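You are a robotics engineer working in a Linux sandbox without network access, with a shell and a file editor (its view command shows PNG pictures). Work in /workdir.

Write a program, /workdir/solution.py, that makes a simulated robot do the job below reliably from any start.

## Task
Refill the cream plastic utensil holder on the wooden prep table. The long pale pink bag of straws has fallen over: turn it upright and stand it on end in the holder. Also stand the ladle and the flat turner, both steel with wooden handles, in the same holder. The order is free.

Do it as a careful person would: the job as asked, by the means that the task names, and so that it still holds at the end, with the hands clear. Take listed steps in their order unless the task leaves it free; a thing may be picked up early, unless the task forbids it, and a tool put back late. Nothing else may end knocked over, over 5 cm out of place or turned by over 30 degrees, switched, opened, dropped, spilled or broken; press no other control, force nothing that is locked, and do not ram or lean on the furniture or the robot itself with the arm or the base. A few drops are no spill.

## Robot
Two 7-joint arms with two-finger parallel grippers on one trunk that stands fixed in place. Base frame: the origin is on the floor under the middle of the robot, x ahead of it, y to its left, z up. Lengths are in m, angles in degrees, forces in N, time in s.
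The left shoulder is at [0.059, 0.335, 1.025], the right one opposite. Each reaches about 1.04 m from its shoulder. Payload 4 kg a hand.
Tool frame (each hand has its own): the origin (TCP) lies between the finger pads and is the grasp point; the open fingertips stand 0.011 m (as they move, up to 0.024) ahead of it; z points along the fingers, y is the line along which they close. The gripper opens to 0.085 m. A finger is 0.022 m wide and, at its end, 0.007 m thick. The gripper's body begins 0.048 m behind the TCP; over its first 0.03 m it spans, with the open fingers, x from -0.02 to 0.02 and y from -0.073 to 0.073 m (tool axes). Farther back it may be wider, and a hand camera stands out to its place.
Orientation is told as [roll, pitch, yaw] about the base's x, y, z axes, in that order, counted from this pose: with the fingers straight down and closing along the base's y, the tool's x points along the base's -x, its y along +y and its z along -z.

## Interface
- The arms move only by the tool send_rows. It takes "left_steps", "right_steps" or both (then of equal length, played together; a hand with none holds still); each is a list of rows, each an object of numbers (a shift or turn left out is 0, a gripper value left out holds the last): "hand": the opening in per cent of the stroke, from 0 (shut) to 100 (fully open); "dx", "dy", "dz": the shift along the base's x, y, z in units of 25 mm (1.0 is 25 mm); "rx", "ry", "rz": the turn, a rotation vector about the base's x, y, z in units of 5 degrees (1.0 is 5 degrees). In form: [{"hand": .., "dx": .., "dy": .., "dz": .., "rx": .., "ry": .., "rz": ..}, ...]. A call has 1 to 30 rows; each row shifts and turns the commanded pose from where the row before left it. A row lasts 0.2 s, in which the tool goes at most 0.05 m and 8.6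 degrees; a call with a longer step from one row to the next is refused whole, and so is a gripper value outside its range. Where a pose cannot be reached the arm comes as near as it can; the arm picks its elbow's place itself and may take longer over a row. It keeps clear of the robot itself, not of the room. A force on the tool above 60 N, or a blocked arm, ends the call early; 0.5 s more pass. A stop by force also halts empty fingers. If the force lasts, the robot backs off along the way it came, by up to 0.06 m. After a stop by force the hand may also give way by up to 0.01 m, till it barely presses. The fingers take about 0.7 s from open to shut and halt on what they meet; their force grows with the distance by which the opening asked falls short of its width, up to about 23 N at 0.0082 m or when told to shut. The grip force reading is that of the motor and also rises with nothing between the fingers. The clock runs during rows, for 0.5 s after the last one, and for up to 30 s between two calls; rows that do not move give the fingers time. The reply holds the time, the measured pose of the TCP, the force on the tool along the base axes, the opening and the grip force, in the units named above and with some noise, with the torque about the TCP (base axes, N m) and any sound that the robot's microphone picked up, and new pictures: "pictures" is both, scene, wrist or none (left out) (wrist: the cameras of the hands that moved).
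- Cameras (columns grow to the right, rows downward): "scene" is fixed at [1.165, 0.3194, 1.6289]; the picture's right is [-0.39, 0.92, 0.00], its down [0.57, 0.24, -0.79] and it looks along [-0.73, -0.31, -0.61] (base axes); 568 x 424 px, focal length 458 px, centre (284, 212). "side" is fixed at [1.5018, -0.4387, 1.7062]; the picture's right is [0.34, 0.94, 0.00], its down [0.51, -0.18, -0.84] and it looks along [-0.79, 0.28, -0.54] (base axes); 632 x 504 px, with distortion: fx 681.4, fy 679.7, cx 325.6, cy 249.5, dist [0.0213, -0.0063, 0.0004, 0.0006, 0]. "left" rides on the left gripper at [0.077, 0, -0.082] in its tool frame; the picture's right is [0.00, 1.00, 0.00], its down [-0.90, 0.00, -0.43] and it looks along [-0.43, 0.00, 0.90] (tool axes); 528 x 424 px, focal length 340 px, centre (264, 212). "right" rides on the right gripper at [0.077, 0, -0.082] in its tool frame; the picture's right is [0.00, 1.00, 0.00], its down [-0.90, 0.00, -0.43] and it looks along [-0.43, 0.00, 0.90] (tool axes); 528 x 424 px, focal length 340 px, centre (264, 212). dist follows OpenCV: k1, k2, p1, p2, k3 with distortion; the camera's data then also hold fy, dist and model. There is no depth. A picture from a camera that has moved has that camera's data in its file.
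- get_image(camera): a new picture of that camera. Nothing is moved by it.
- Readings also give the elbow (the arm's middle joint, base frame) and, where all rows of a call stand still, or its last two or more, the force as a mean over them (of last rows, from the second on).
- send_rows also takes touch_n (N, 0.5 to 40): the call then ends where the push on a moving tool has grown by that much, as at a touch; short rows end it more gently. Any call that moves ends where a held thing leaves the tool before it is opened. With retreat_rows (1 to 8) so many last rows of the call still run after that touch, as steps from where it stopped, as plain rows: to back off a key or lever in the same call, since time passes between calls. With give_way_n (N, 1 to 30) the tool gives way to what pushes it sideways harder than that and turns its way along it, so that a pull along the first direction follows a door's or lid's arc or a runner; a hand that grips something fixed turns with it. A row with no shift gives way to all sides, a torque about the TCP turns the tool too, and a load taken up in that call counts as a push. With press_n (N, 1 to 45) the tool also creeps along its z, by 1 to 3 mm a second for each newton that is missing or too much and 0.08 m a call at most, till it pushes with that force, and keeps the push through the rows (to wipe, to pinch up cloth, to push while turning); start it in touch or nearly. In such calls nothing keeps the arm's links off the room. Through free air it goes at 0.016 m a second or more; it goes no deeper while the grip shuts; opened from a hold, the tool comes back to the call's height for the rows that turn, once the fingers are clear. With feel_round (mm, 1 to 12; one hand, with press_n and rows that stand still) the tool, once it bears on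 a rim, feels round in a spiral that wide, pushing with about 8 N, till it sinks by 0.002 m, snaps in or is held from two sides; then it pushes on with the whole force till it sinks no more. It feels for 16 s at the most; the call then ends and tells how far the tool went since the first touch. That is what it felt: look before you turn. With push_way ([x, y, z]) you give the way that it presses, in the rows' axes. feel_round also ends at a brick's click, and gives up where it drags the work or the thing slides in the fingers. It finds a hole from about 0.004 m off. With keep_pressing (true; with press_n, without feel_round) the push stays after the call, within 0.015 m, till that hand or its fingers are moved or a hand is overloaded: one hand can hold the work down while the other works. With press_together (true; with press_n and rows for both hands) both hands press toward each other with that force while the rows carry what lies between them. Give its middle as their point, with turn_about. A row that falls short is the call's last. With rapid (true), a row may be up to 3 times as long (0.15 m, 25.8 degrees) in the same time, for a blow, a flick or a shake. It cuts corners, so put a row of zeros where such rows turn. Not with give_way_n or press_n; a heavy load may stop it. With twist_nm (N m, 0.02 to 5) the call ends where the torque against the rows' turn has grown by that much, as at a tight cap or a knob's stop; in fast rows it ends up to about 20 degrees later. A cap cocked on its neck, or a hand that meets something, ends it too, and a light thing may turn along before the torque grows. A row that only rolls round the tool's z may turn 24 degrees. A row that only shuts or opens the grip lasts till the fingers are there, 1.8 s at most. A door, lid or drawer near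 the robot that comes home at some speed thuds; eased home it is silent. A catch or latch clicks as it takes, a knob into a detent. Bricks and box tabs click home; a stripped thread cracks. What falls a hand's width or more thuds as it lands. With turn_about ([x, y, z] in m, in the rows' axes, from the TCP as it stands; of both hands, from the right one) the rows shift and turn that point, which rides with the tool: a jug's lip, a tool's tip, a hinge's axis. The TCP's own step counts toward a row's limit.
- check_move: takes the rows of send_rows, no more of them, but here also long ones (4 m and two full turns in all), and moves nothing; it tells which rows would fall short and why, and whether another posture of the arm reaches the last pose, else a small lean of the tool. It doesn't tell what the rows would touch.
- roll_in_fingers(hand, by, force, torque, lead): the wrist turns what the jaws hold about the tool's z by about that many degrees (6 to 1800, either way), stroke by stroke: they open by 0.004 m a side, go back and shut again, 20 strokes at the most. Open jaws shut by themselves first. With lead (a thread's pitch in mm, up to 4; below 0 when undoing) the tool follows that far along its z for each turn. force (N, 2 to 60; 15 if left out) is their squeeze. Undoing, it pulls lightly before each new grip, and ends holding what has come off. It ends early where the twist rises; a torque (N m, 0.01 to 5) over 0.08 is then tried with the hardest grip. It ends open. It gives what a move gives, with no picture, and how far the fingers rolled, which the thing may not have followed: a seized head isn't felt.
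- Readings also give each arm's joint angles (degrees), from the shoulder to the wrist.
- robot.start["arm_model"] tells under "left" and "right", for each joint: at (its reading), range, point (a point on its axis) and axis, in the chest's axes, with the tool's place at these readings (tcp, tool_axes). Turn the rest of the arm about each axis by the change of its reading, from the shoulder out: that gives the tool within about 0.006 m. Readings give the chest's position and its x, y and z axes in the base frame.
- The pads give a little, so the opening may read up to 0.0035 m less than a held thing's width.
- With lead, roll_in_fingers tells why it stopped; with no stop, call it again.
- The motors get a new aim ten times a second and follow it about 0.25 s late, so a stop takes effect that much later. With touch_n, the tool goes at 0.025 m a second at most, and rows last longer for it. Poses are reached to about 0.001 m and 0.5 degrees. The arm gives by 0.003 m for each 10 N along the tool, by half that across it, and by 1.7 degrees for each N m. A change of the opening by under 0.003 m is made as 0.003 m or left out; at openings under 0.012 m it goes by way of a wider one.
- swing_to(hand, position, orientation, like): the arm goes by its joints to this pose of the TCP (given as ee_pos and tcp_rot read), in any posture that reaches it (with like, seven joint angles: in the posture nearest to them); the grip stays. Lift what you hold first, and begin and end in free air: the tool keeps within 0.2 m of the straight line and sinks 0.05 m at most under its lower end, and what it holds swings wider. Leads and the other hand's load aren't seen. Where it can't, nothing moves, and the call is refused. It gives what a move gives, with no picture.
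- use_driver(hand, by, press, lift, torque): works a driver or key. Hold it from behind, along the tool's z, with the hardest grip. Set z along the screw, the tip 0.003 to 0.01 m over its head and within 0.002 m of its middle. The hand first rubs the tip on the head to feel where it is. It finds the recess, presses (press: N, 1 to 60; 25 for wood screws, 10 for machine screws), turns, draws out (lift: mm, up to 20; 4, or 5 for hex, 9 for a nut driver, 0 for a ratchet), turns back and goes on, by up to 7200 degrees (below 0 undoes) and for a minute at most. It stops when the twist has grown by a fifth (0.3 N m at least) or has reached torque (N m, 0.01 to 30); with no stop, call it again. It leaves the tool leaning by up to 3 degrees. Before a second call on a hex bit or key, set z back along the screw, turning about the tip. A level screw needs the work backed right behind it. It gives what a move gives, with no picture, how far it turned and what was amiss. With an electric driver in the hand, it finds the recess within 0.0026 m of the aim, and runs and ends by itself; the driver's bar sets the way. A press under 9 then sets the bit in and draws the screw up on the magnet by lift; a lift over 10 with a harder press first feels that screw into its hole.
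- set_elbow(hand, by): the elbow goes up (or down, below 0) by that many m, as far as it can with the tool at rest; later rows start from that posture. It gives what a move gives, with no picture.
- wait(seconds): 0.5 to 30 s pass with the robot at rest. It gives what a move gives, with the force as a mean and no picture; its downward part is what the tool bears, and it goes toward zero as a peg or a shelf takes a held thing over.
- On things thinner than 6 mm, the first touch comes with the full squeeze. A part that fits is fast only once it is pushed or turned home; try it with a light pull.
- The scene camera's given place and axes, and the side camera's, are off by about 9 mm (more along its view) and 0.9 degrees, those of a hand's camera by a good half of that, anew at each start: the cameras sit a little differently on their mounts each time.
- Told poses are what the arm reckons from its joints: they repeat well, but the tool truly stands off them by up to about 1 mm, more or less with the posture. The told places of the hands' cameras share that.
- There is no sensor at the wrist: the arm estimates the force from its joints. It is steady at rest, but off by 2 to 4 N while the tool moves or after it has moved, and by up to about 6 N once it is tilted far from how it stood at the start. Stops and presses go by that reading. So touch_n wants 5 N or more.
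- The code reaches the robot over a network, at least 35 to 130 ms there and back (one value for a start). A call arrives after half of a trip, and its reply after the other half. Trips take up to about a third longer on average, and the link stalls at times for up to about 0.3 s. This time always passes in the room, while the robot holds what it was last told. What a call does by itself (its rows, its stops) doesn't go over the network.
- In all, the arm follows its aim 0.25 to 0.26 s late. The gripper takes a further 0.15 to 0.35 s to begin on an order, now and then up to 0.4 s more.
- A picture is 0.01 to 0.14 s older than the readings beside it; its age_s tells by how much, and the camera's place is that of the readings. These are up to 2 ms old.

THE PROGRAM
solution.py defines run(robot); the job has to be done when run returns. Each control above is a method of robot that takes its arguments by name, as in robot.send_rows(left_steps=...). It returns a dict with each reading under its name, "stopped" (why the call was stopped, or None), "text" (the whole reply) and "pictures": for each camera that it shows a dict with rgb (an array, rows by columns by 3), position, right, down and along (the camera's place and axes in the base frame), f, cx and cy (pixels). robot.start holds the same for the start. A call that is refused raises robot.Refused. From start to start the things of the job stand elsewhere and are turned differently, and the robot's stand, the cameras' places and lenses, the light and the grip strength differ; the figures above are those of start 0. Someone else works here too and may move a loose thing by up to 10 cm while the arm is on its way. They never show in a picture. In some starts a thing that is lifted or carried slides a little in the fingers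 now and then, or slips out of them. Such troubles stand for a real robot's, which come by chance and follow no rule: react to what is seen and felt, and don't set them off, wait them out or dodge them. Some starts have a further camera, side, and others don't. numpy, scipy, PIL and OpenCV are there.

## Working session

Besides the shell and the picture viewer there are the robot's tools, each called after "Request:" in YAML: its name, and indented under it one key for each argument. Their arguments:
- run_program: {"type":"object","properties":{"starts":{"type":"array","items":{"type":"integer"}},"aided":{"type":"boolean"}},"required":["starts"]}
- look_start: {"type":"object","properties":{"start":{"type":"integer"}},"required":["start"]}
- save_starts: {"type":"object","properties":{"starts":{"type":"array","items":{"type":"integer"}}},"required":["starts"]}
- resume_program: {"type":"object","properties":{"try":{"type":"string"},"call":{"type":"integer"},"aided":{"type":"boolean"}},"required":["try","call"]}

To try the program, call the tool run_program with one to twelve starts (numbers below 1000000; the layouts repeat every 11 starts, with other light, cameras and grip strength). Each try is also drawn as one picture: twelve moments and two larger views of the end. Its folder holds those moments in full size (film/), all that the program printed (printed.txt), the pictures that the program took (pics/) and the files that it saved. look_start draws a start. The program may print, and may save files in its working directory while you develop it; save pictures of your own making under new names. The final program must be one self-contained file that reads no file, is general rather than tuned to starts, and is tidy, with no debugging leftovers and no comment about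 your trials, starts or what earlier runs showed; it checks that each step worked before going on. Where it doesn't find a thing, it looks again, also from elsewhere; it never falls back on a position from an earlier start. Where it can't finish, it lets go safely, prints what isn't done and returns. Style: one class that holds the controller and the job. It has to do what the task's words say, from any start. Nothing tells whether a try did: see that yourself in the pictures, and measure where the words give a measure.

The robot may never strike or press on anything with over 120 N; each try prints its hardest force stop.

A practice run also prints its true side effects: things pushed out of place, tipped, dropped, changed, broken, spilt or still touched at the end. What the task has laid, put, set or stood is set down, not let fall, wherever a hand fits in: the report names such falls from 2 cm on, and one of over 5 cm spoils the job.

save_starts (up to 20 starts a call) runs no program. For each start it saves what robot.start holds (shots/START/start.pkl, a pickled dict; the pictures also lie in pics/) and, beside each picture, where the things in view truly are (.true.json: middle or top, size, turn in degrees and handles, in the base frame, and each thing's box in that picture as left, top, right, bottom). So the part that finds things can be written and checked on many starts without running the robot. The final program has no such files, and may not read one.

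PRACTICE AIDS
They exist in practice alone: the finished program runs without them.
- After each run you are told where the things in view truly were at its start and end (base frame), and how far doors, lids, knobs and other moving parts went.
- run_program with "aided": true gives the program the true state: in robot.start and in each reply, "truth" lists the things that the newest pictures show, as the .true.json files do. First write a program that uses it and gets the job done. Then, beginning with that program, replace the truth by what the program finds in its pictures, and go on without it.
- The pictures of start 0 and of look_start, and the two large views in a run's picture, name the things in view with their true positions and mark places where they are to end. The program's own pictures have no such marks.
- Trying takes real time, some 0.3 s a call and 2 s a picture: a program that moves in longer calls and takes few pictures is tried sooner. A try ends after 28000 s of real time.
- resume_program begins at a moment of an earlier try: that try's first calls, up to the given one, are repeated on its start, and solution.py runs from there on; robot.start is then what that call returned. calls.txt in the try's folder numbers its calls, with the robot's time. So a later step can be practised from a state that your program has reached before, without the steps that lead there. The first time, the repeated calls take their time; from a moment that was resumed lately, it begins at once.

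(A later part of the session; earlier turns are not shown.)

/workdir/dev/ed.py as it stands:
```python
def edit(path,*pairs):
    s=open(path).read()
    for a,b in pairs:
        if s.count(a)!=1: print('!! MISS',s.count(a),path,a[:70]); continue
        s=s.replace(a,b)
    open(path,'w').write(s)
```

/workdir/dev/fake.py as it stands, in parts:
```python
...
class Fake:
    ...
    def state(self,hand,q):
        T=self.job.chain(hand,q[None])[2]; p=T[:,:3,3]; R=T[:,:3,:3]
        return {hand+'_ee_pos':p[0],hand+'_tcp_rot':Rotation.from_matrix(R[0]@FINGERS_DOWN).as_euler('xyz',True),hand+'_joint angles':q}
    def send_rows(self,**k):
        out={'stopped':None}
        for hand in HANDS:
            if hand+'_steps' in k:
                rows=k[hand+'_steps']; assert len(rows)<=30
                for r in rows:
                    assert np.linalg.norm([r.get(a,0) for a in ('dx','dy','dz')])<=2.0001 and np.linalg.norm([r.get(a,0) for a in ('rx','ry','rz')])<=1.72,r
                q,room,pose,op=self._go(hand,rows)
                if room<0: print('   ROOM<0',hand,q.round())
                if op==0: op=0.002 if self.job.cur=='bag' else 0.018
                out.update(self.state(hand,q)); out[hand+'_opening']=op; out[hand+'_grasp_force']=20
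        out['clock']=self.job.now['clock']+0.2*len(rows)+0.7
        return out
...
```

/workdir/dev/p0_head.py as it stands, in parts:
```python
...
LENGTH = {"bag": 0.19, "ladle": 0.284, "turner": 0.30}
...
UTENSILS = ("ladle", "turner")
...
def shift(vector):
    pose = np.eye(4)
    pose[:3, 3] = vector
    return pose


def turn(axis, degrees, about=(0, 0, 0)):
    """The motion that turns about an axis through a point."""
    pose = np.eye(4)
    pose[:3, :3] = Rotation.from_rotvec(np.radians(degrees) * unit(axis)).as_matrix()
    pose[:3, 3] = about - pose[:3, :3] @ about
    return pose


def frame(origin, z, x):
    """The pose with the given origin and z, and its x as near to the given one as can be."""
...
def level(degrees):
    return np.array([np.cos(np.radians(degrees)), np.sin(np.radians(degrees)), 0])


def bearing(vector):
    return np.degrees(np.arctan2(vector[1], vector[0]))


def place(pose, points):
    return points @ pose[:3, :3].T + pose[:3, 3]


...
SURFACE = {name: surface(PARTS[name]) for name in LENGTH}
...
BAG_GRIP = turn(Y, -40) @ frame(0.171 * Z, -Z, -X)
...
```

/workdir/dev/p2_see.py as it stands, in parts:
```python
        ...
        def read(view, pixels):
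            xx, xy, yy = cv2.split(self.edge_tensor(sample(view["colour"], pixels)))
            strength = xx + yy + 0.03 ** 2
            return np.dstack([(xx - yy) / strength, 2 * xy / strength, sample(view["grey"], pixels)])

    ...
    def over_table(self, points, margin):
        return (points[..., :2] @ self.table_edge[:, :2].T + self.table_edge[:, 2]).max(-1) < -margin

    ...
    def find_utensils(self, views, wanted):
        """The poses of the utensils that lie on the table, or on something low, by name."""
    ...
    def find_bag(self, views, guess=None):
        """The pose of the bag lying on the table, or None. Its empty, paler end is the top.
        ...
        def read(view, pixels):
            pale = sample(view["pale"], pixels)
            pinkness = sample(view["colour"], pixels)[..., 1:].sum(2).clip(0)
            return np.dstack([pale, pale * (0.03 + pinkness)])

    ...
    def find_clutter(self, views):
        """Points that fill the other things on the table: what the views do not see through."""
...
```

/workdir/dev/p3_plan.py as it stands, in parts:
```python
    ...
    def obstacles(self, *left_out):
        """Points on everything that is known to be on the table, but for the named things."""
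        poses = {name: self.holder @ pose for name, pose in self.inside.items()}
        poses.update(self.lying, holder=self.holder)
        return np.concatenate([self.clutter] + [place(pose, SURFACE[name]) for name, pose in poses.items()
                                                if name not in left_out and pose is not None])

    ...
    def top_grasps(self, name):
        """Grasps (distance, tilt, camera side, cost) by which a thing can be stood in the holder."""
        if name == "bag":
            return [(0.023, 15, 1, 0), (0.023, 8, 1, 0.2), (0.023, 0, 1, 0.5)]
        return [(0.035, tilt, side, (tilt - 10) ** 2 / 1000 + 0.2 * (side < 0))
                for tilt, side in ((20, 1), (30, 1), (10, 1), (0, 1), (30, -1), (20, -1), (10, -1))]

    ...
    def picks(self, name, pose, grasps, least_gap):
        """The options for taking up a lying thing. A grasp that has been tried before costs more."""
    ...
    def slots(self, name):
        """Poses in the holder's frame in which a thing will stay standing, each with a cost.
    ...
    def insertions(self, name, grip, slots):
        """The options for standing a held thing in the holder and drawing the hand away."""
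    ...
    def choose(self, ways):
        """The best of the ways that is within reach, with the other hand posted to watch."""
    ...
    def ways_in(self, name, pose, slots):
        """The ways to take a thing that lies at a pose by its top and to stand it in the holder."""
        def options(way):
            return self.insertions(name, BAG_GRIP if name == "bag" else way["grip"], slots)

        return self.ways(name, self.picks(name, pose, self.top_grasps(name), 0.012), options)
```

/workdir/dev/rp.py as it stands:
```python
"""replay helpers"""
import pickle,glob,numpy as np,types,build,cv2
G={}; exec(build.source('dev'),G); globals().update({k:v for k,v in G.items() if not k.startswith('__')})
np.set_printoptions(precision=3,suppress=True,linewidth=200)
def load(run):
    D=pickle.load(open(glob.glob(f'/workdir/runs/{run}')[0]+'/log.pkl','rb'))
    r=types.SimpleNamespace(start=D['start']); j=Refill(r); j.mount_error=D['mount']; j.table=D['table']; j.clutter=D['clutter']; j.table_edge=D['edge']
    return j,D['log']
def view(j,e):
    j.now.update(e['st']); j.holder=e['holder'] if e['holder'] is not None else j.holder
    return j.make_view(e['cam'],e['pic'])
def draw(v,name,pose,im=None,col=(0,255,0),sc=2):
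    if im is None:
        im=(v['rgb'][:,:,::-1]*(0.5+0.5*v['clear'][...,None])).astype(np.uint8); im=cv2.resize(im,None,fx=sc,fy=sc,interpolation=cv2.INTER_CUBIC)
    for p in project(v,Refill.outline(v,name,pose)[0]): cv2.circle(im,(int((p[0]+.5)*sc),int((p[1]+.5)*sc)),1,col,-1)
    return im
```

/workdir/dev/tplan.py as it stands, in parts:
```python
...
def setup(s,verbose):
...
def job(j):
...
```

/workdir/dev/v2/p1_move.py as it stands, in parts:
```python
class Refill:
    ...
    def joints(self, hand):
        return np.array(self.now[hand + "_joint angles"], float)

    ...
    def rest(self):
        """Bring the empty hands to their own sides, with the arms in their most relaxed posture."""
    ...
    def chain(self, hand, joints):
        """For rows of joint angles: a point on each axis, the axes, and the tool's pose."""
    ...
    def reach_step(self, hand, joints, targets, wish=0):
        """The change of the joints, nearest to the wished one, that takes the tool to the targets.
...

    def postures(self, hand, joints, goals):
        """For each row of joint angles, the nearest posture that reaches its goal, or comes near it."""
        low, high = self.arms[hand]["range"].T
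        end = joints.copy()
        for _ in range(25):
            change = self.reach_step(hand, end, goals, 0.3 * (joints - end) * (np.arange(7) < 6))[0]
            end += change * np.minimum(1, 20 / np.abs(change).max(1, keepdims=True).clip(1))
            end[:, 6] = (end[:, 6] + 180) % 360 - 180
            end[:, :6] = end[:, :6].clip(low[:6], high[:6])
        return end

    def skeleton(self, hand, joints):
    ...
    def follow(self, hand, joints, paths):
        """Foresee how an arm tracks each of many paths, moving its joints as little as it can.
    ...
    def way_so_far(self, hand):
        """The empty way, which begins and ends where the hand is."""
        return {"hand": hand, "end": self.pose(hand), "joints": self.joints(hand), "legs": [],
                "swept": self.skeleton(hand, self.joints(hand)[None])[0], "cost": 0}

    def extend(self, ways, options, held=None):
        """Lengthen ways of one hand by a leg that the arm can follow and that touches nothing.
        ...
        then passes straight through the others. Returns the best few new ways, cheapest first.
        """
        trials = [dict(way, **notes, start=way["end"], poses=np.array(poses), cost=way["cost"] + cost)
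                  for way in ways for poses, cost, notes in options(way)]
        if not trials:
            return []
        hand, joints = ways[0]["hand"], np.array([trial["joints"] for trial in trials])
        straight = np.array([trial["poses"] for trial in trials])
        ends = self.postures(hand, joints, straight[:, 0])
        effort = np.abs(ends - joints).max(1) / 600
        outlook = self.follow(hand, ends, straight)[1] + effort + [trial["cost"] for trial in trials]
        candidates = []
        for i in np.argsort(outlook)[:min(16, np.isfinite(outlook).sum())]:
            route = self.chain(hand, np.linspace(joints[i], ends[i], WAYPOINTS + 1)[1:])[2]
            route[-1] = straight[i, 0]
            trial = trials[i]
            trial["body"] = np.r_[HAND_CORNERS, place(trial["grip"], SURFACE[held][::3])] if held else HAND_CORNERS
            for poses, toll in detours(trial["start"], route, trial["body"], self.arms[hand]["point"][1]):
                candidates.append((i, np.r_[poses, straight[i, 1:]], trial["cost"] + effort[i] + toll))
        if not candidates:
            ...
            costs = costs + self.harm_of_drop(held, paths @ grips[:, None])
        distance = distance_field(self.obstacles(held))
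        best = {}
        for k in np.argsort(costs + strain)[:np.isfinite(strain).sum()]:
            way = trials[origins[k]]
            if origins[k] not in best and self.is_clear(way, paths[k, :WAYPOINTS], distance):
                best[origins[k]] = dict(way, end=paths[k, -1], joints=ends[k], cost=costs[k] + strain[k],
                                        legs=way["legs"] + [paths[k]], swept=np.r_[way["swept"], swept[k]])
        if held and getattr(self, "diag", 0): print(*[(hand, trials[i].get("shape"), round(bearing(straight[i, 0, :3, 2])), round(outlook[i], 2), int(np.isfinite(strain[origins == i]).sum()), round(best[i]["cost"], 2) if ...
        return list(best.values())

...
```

```bash
cd /workdir/dev; sed -n '/^74 == bag/,/^87 way/p' ../runs/016_start4/trace.txt | cut -c1-160; cat > t12.py <<'EOF'
import rp
from tplan import *
r,L=rp.load('016_start4'); r.trace=lambda *a:None
V=[rp.view(r,e) for e in L[:10]]; r.holder=L[11]['holder']; U=r.find_utensils(V,UTENSILS); U['bag']=r.find_bag(V); r.lying=U; C=r.find_clutter(V)
j=setup(4,False); j.rest(); j.cur=n='bag'; j.clutter=C; j.holder=r.holder; j.lying=dict(U); slots=j.slots(n)
laid=turn(Z,60,place(U['bag'],0.095*Z))@U['bag']; j.lying['bag']=laid
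print([(p[2]['shape'],round(p[1],2)) for p in j.picks(n,laid,j.top_grasps(n),0.012)])
j.diag=1; print([round(w['cost'],2) for w in j.ways_in(n,laid,slots)])
EOF
python3 t12.py | sed 's/np.float64//g; s/array//g; s/  */ /g'
```

```text
74 == bag real 301.257
87 watch [ 0.273 -0.038  1.255] [ 0.469 -0.262 -0.843] -0.756
87 way right 2.943 (0.08, 0, 1) heading -99.528 [ 0.649 -0.535  0.795]
[((0.023, 15, 1), 0.0), ((0.023, 8, 1), 0.2), ((0.023, 0, 1), 0.5)]
('right', (0.023, 15, 1), -34, (0.52), 18, (0.52), ([-13., 1., -26., 105., 14., 66., 121.]), ([ 18., 13., -33., 82., 54., 84., -88.]))
('right', (0.023, 8, 1), -34, (0.62), 27, (0.62), ([-10., 4., -19., 101., 8., 70., 128.]), ([ 22., 12., -28., 82., 53., 83., -87.]))
('right', (0.023, 0, 1), -34, (0.93), 27, (0.93), ([ -9., 8., -13., 96., 2., 76., 135.]), ([ 25., 12., -24., 82., 52., 83., -87.]))
[(0.52), (0.62), (0.93)]
```

```bash
cd /workdir/dev; head -3 ../runs/016_start4/calls.txt | cut -c1-200; sed -n '44,66p' ../runs/016_start4/calls.txt | cut -c1-140; grep "  moved right" ../runs/016_start4/trace.txt | sed -n '1,12p' | cut -c1-130
```

```text
1 0.2 s check_move
2 2.0 s send_rows
3 8.8 s swing_to
44 65.9 s check_move
45 68.1 s send_rows
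46 70.8 s send_rows
47 72.4 s send_rows
48 72.5 s check_move
49 74.4 s send_rows
50 75.6 s send_rows
51 75.7 s check_move
52 77.1 s send_rows
53 77.2 s check_move
54 80.4 s send_rows
55 83.5 s check_move
56 86.6 s send_rows
57 86.7 s check_move
58 86.7 s check_move
59 88.3 s send_rows
60 88.4 s get_image
61 88.5 s check_move
62 90.1 s send_rows
63 90.1 s get_image
64 90.2 s check_move
65 91.4 s send_rows
66 91.5 s get_image
52   moved right [ 0.475 -0.367  1.058] [-9. 15. -5. 87.  1. 78. 84.] 0.085
54   moved right [ 0.475 -0.367  0.927] [ -9.  22.  -5. 102.   2.  56.  82.] 0.085
56   moved right [ 0.474 -0.366  0.853] [ -7.  29.  -3. 108.   2.  43.  83.] 0.085
63   moved right [ 0.475 -0.366  1.058] [-8. 15. -4. 87.  1. 78. 83.] 0.02
66   moved right [ 0.478 -0.365  1.057] [-15.  16. -14.  86.   4.  79. 140.] 0.02
68   moved right [ 0.479 -0.366  0.857] [-13.  30. -11. 107.   8.  44. 137.] 0.02
74   moved right [ 0.479 -0.367  1.058] [-15.  16. -14.  86.   4.  79. 141.] 0.085
88   moved right [ 0.464 -0.354  1.058] [-15.  14. -15.  88.   4.  78. 139.] 0.085
90   moved right [ 0.46  -0.353  0.927] [-13.  21. -13. 105.   6.  54. 138.] 0.085
91   moved right [ 0.461 -0.356  0.853] [-12.  28. -12. 111.   8.  42. 136.] 0.085
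99   moved right [ 0.462 -0.355  1.058] [-14.  14. -14.  89.   4.  78. 141.] 0.02
104   moved right [ 0.64  -0.538  1.057] [-16.  46.  12.  34.  -9. 100.  43.] 0.02
```

```bash
cd /workdir/dev; cat > t12.py <<'EOF'
import rp
from tplan import *
r,L=rp.load('016_start4'); r.trace=lambda *a:None
V=[rp.view(r,e) for e in L[:10]]; r.holder=L[11]['holder']; U=r.find_utensils(V,UTENSILS); U['bag']=r.find_bag(V); r.lying=U; C=r.find_clutter(V)
j=setup(4,False); j.cur=n='bag'; j.clutter=C; j.holder=r.holder; j.lying=dict(U); slots=j.slots(n); j.table=r.table; j.table_edge=r.table_edge
j.now.update(j.robot.state('left',np.array(L[13]['st']['left_joint angles'],float))); j.now.update(j.robot.state('right',np.array([-15,16,-14,86,4,79,141.])))
j.rest(); print(j.joints('left'),j.joints('right'))
laid=turn(Z,60,place(U['bag'],0.095*Z))@U['bag']; j.lying['bag']=laid
j.diag=1; W=j.ways_in(n,laid,slots); j.choose(W)
EOF
python3 t12.py | sed 's/np.float64//g; s/array//g; s/  */ /g'
```

```text
[ -0.323 11.265 9.582 69.256 -1.882 99.635 159.413] [-18.307 12.127 -14.675 68.582 3.095 99.66 154.472]
('right', (0.023, 15, 1), -34, (0.52), 18, (0.52), ([-18., 1., -32., 105., 14., 66., 120.]), ([ 15., 13., -37., 82., 55., 85., -89.]))
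 bag 1 ('right', 0.52, (0.023, 15, 1), 'head', -34, 'tilt', 35, [-0.03, 0.0, 0.018], [-0.09, 0.0, 1.0])
```

```bash
cd /workdir/dev; cat >> t12.py <<'EOF'
picks=j.picks(n,laid,j.top_grasps(n),0.012)
w=j.extend([j.way_so_far('right')],lambda _:picks); print([(x['shape'],x['joints'].round(),round(x['cost'],2)) for x in w])
for x in w:
    for poses,c,notes in j.insertions(n,BAG_GRIP,slots):
        e=j.postures('right',x['joints'][None],poses[0][None]); print(x['shape'][1],round(bearing(poses[0][:3,2])),e.round(),j.reach_step('right',e,poses[0][None])[1].round(3),j.follow('right',e,np.array(poses)[None])[1])
EOF
python3 t12.py | sed 's/np.float64//g; s/array//g; s/  */ /g' | tail -7
```

```text
[((0.023, 15, 1), ([-18., 1., -32., 105., 14., 66., 120.]), (0.17)), ((0.023, 8, 1), ([-16., 5., -25., 101., 9., 70., 127.]), (0.26)), ((0.023, 0, 1), ([-14., 9., -19., 96., 3., 76., 134.]), (0.56))]
15 146 [[ 7. 61. -52. 2. -4. 117. 98.]] [0.223] [inf]
15 -34 [[ 15. 13. -37. 82. 55. 85. -89.]] [0.] [0.]
8 146 [[ 6. 62. -47. 2. -11. 117. 97.]] [0.225] [inf]
8 -34 [[-86. -36. -82. 81. -7. 64. -40.]] [0.] [inf]
0 146 [[ 6. 63. -41. 2. -17. 117. 95.]] [0.227] [inf]
0 -34 [[-86. -37. -80. 81. -10. 64. -38.]] [0.] [inf]
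```

```bash
cd /workdir/dev; cat > trand.py <<'EOF'
"""random layouts on the fake robot: trand.py first last"""
from tplan import *
import io,contextlib,re
def randomise(j,rng):
    edge=[e[2] for e in j.table_edge if e[0]<-0.9][0]
    def ok(name,pose):
        pts=place(pose,SURFACE[name]); ob=j.obstacles(name); ob=ob[ob[:,2]<1.0]
        return j.over_table(pts,0.005).all() and spatial.cKDTree(ob[:,:2]).query(pts[:,:2])[0].min()>0.015
    for _ in range(200):
        h=frame(np.array([edge+rng.uniform(.07,.21),rng.uniform(-.19,.1),.78]),Z,level(rng.uniform(0,360)))
        if ok('holder',h): j.holder=h; break
    for n in LENGTH:
        if n=='bag' and rng.random()<0.7: continue
        for _ in range(200):
            p=j.lying[n]; m=place(p,LENGTH[n]/2*Z)
            q=shift([rng.uniform(-.06,.06),rng.uniform(-.15,.15)*(0.4 if n=='bag' else 1),0])@turn(Z,rng.normal(0,12)+180*(rng.random()<0.3 and n!='bag'),m)@p
            if ok(n,q): j.lying[n]=q; break
bad=0
for k in range(int(sys.argv[1]),int(sys.argv[2])):
    j=setup(k%11,False); randomise(j,np.random.default_rng(k)); t=time.process_time(); o=io.StringIO()
    with contextlib.redirect_stdout(o): job(j)
    o=o.getvalue(); costs=re.findall(r"^ +(\w)\w* \d+ .*?\('(\w)\w+', ([\d.]+)",o,re.M)
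    tr=[l.strip() for l in o.splitlines() if 'TROUBLE' in l or 'only' in l or 'ROOM' in l]
    print(k,j.holder[:2,3].round(2),round(bearing(j.holder[:3,0]))%180,' '.join(a+b.upper()+c for a,b,c in costs),len(j.standing),*tr,round(time.process_time()-t),flush=True)
EOF
cat > tr.sh <<'EOF'
python3 trand.py $1 $(( ($1+$2)/2 )) > /tmp/a.txt 2>&1 & python3 trand.py $(( ($1+$2)/2 )) $2 > /tmp/b.txt 2>&1; wait; cat /tmp/a.txt /tmp/b.txt > /tmp/r.txt; echo all $(wc -l < /tmp/r.txt) steps $(grep -o "[blt][LR][0-9]" /tmp/r.txt | wc -l) mean $(grep -o "[blt][LR][0-9.]*" /tmp/r.txt | cut -c3- | awk '{s+=$1}END{print s/NR}'); grep -v " 3 [0-9]*$" /tmp/r.txt | cut -c1-190
EOF
time sh tr.sh 0 66
```

```text
all 66 steps 253 mean 1.03435
1 [0.59 0.09] 52 bR0.39 tL0.61 2 TROUBLE ladle there is no way to take the ladle 5
5 [0.53 0.09] 143 bR2.46 bR2.16 bR1.97 lL1.07 tL1.42 tL0.67 2 20
6 [ 0.6  -0.09] 133 bR0.99 bR0.41 lL1.53 2 TROUBLE turner there is no way to take the turner 20
8 [0.51 0.1 ] 115 bR0.99 bR0.59 tL0.66 2 TROUBLE ladle there is no way to take the ladle 8
9 [ 0.64 -0.11] 37 bR0.97 bR0.23 lL0.37 tL0.73 3 only 2 views into the holder 9
12 [0.56 0.08] 68 bR0.39 lL5.32 tL0.47 2 TROUBLE ladle the fingers did not close on the ladle ROOM<0 left [-15.  64.   2.   2.  -2. 117. 108.] 14
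20 [ 0.56 -0.06] 44 bR1.12 lL1.04 lL0.39 tL1.44 3 ROOM<0 right [ 27.  47.  43.   2. -46. 117.  -2.] 13
21 [ 0.63 -0.01] 76 bR0.63 lL3.98 tL0.45 2 TROUBLE ladle the fingers did not close on the ladle 9
22 [ 0.52 -0.13] 32 bR2.12 bR0.5 lL0.44 tL2.96 2 TROUBLE turner the fingers did not close on the turner 13
26 [ 0.49 -0.12] 24 bR1.34 bR0.37 lL0.31 tL2.95 2 TROUBLE turner the fingers did not close on the turner 12
27 [ 0.57 -0.1 ] 44 bR0.81 bR0.23 lL2.83 tL0.36 2 TROUBLE ladle the fingers did not close on the ladle ROOM<0 left [-24.  63.   5.   2.  -6. 117. 115.] 12
28 [0.64 0.07] 96 bR2.55 bR2.2 bL1.76 lL2.29 lL0.46 tL1.32 3 ROOM<0 left [-14.  47. -22.  22.   1. 117. 106.] 19
35 [ 0.52 -0.06] 157 bR1.11 bR0.42 lL1.26 tL0.46 2 TROUBLE ladle the fingers did not close on the ladle 12
41 [0.58 0.06] 126 bR2.6 bR2.74 bR2.32 lL0.83 tL1.29 tL0.52 2 24
49 [ 0.52 -0.02] 141 bR1.83 lL3.17 tL1.39 tL0.43 2 TROUBLE ladle the fingers did not close on the ladle 15
50 [ 0.66 -0.12] 53 bR0.76 bR0.19 lL0.61 tL0.46 3 only 2 views into the holder 8
53 [ 0.63 -0.11] 108 bR2.8 lL1.02 tL0.55 2 TROUBLE bag there is no way to take the bag 16
60 [0.51 0.01] 7 bR0.42 lL1.87 tL0.68 2 TROUBLE ladle the fingers did not close on the ladle 9
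62 [0.56 0.03] 101 bR0.56 lL3.4 lL0.76 tL1.15 3 ROOM<0 left [-31.  66.   3.   2. -22. 117. 108.] 9
63 [0.55 0.1 ] 71 bR0.34 lL2.72 tL0.96 2 only 2 views into the holder TROUBLE ladle the fingers did not close on the ladle 7
real	5m59.137s
user	11m16.500s
sys	0m16.581s
```

```bash
cd /workdir/dev; python3 - <<'EOF'
from ed import edit
edit('fake.py',("else 0.018","else 0.018 if self.job.grasps_tried[-1][1]<0.1 else 0.008"))
edit('p1_move.py',
('''        """For each row of joint angles, the nearest posture that reaches its goal, or comes near it."""
        low, high = self.arms[hand]["range"].T
        end = joints.copy()
''','''        """For each row of joint angles, the nearest posture that reaches its goal, or comes near it.

        The last joint takes up the roll about the tool's own axis beforehand.
        """
        low, high = self.arms[hand]["range"].T
        _, axes, tool = self.chain(hand, joints)
        spin = Rotation.from_matrix(goals[:, :3, :3] @ tool[:, :3, :3].transpose(0, 2, 1)).as_quat()
        end = joints.copy()
        end[:, 6] += 2 * np.degrees(np.arctan2((spin[:, :3] * axes[:, 6]).sum(1), spin[:, 3]))
'''))
EOF
time sh tr.sh 0 66
```

```text
all 66 steps 263 mean 1.07631
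1 [0.59 0.09] 52 bR0.39 tL0.79 2 TROUBLE ladle there is no way to take the ladle 5
5 [0.53 0.09] 143 bR2.46 bR2.16 bR1.97 lL1.07 tL1.58 tL1.04 2 21
6 [ 0.6  -0.09] 133 bR0.99 bR0.41 lL1.53 2 TROUBLE turner there is no way to take the turner 21
8 [0.51 0.1 ] 115 bR0.99 bR0.59 tL0.65 2 TROUBLE ladle there is no way to take the ladle 8
9 [ 0.64 -0.11] 37 bR0.97 bR0.23 lL0.32 tL0.62 3 only 2 views into the holder 9
20 [ 0.56 -0.06] 44 bR1.12 lL1.04 lL0.39 tL1.49 3 ROOM<0 right [ 27.  47.  43.   2. -46. 117.  -2.] 12
21 [ 0.63 -0.01] 76 bR0.63 lL3.98 lL0.63 tL0.65 3 ROOM<0 left [-19.  65.  34.   2. -36. 117. -28.] 10
28 [0.64 0.07] 96 bR2.55 bR2.2 bL1.76 lL2.29 lL0.47 tL2.4 3 ROOM<0 left [-14.  47. -25.  22.   4. 117. 106.] 14
39 [ 0.59 -0.03] 49 bR0.95 lL0.75 tL1.31 3 only 2 views into the holder 6
41 [0.58 0.06] 126 bR2.61 bR2.74 bR2.32 lL0.82 tL1.29 tL0.52 2 25
53 [ 0.63 -0.11] 108 bR2.8 lL0.99 tL0.6 2 TROUBLE bag there is no way to take the bag 15
62 [0.56 0.03] 101 bR0.56 lL3.39 lL0.76 tL1.15 3 ROOM<0 left [-31.  66.   3.   2. -22. 117. 108.] 10
63 [0.55 0.1 ] 71 bR0.34 lL2.88 lL1.18 tL2.48 3 only 2 views into the holder 9
real	6m17.281s
user	11m41.686s
sys	0m13.749s
```

```bash
cd /workdir/dev; python3 - <<'EOF'
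from ed import edit
edit('p1_move.py',
('''    def postures(self, hand, joints, goals):
        """For each row of joint angles, the nearest posture that reaches its goal, or comes near it.

        The last joint takes up the roll about the tool's own axis beforehand.
        """
        low, high = self.arms[hand]["range"].T
        _, axes, tool = self.chain(hand, joints)
        spin = Rotation.from_matrix(goals[:, :3, :3] @ tool[:, :3, :3].transpose(0, 2, 1)).as_quat()
        end = joints.copy()
        end[:, 6] += 2 * np.degrees(np.arctan2((spin[:, :3] * axes[:, 6]).sum(1), spin[:, 3]))
''','''    def postures(self, hand, joints, goals, roll_first):
        """For each row of joint angles, the nearest posture that reaches its goal, or comes near it.

        With roll_first, the last joint begins by taking up the turn about the tool's own axis.
        """
        low, high = self.arms[hand]["range"].T
        _, axes, tool = self.chain(hand, joints)
        spin = Rotation.from_matrix(goals[:, :3, :3] @ tool[:, :3, :3].transpose(0, 2, 1)).as_quat()
        end = joints.copy()
        end[:, 6] += roll_first * 2 * np.degrees(np.arctan2((spin[:, :3] * axes[:, 6]).sum(1), spin[:, 3]))
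'''),
('''        ends = self.postures(hand, joints, straight[:, 0])
        effort = np.abs(ends - joints).max(1) / 600
        outlook = self.follow(hand, ends, straight)[1] + effort + [trial["cost"] for trial in trials]
''','''        ends = np.array([self.postures(hand, joints, straight[:, 0], roll) for roll in (False, True)])
        effort = np.abs(ends - joints).max(2) / 600
        outlook = effort + [self.follow(hand, end, straight)[1] for end in ends]
        better = outlook.argmin(0), np.arange(len(trials))
        ends, effort, outlook = ends[better], effort[better], outlook[better] + [way["cost"] for way in trials]
'''),
(', self.postures(hand, joints[i][None], straight[i, :1])[0].round())',')'))
s=open('trand.py').read()
s=s.replace("bad=0\nfor k in range(int(sys.argv[1]),int(sys.argv[2])):","for k in range(int(sys.argv[1]),int(sys.argv[2])) if __name__=='__main__' else ():")
open('trand.py','w').write(s)
EOF
cat > t12.py <<'EOF'
from trand import *
for k in map(int,sys.argv[1:]):
    j=setup(k%11,False); randomise(j,np.random.default_rng(k)); print('==',k,j.holder[:2,3].round(2),round(bearing(j.holder[:3,0])),{n:(place(p,LENGTH[n]/2*Z)[:2].round(2).tolist(),round(bearing(p[:3,2]))) for n,p in j.lying.items()}); job(j)
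EOF
(python3 t12.py 5 1 6 > /tmp/a.txt & python3 t12.py 41 8 53 > /tmp/b.txt; wait; cat /tmp/a.txt /tmp/b.txt | tr -d "'," | cut -c1-150)
```

```text
== 5 [0.53 0.09] -37 {ladle: ([0.59 0.43] -92) turner: ([0.47 0.32] -103) bag: ([0.51 -0.31] 71)}
   bag 0  None
   bag 16  (right 2.46 (0.1 0 1) head 0 tilt 0 [0.0 0.03 0.0] 30)
   bag 1 {t: 1} None
   bag 16  (right 2.16 (0.1 -15 1) head 101 tilt 15 [0.0 0.03 0.0] 0)
   bag 2 {t: 2} None
   bag 16  (right 1.97 (0.08 0 1) head 0 tilt 0 [0.0 0.0 0.0] 30)
   ladle 14  (left 1.07 (0.035 20 1) head 40 tilt 62 [0.034 0.014 0.001] [0.08 0.12 0.99])
   turner 0  None
   turner 16  (left 1.57 (0.085 -15 1) head -103 tilt 15 [0.0 0.09 0.0] 0)
   turner 28 {t: 2} (left 1.04 (0.035 20 1) head 53 tilt 65 [-0.034 0.023 0.004] [0.0 0.09 1.0])
== 1 [0.59 0.09] 52 {ladle: ([0.65 0.29] -77) turner: ([0.58 0.41] 88) bag: ([0.56 -0.28] 73)}
   bag 3  (right 0.39 (0.023 15 1) head 52 tilt 35 [0.03 0.0 0.018] [0.09 0.0 1.0])
   ladle 0  None
   TROUBLE ladle there is no way to take the ladle
   turner 15  (left 0.61 (0.035 10 -1) head -23 tilt 75 [-0.034 -0.021 0.004] [0.02 -0.08 1.0])
== 6 [ 0.6  -0.09] 133 {ladle: ([0.65 0.23] -87) turner: ([0.55 0.31] 84) bag: ([0.58 -0.31] 79)}
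   bag 0  None
   bag 16  (right 0.99 (0.1 0 1) head 0 tilt 0 [0.0 -0.0 0.0] 60)
   bag 3  (right 0.41 (0.023 15 1) head -47 tilt 35 [-0.03 0.0 0.018] [-0.09 0.0 1.0])
   ladle 5  (left 1.53 (0.035 0 1) head 42 tilt 83 [0.026 -0.015 0.001] [0.05 -0.12 0.99])
   turner 0  None
   TROUBLE turner there is no way to take the turner
== 41 [0.58 0.06] 126 {ladle: ([0.54 0.46] -72) turner: ([0.5 0.31] -76) bag: ([0.53 -0.31] 79)}
   bag 0  None
   bag 16  (right 2.6 (0.1 0 1) head 0 tilt 0 [-0.03 0.06 0.0] 0)
   bag 1 {t: 1} None
   bag 16  (right 2.74 (0.1 -15 1) head 109 tilt 15 [0.06 0.03 0.0] 30)
   bag 2 {t: 2} None
   bag 16  (right 2.32 (0.08 0 1) head 0 tilt 0 [0.0 -0.03 0.0] 0)
   ladle 16  (left 0.83 (0.035 0 1) head 36 tilt 83 [-0.026 -0.015 0.001] [-0.05 -0.12 0.99])
   turner 0  None
   turner 16  (left 1.29 (0.085 -15 1) head -76 tilt 15 [0.0 0.09 0.0] 0)
   turner 14  (left 0.52 (0.035 10 1) head 36 tilt 85 [-0.026 0.023 0.004] [0.0 0.09 1.0])
== 8 [0.51 0.1 ] 115 {ladle: ([0.59 0.31] 89) turner: ([0.52 0.41] 72) bag: ([0.57 -0.32] 68)}
   bag 0  None
   bag 16  (right 0.99 (0.1 0 1) head 0 tilt 0 [0.0 0.0 0.0] 30)
   bag 3  (right 0.59 (0.023 15 1) head 115 tilt 35 [0.03 0.0 0.018] [0.09 0.0 1.0])
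   ladle 0  None
   ladle 0  None
   TROUBLE ladle there is no way to take the ladle
   turner 10  (left 0.66 (0.035 10 -1) head 10 tilt 75 [-0.026 -0.021 0.004] [-0.02 -0.08 1.0])
== 53 [ 0.63 -0.11] 108 {ladle: ([0.65 0.25] -92) turner: ([0.52 0.29] 93) bag: ([0.58 -0.31] 79)}
   bag 0  None
   bag 7  (right 2.8 (0.1 0 1) head 0 tilt 0 [-0.0 0.03 0.0] 60)
   bag 1 {t: 1} None
   TROUBLE bag there is no way to take the bag
   ladle 6 {t: 1} (left 1.02 (0.035 10 1) head 4 tilt 72 [-0.034 -0.014 0.001] [-0.08 -0.12 0.99])
   turner 16  (left 0.55 (0.035 10 -1) head 18 tilt 85 [0.026 0.023 0.004] [0.0 0.09 1.0])
```

```bash
cd /workdir; ls; ls dev; wc -l dev/p*.py
```

```text
dev
pics
runs
shots
solution.py
start0
bagstat.py
base.py
build.py
cal.py
clutter.pkl
col.py
ed.py
fake.py
g.py
hist.py
kin.py
m.png
m1.png
m_a.png
m_b.png
m_c.png
meas.py
mont.py
montage.py
o0.png
o2.png
o4.png
o5.png
o6.png
o9.png
p0_cart.bak
p0_head.py
p1_cart.bak
p1_move.py
p2_see.py
p3_plan.py
p4_job.py
reach.py
rp.py
show.py
t1.py
t10.py
t11.py
t12.py
t2.py
t3.py
t4.py
t5.py
t6.py
t7.py
t8.py
t9.py
tmask.py
tp.sh
tplan.py
tr.sh
trand.py
tsee.py
v1
v2
views.py
views_005_6.pkl
  262 dev/p0_head.py
  287 dev/p1_move.py
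  450 dev/p2_see.py
  177 dev/p3_plan.py
  285 dev/p4_job.py
 1461 total
```

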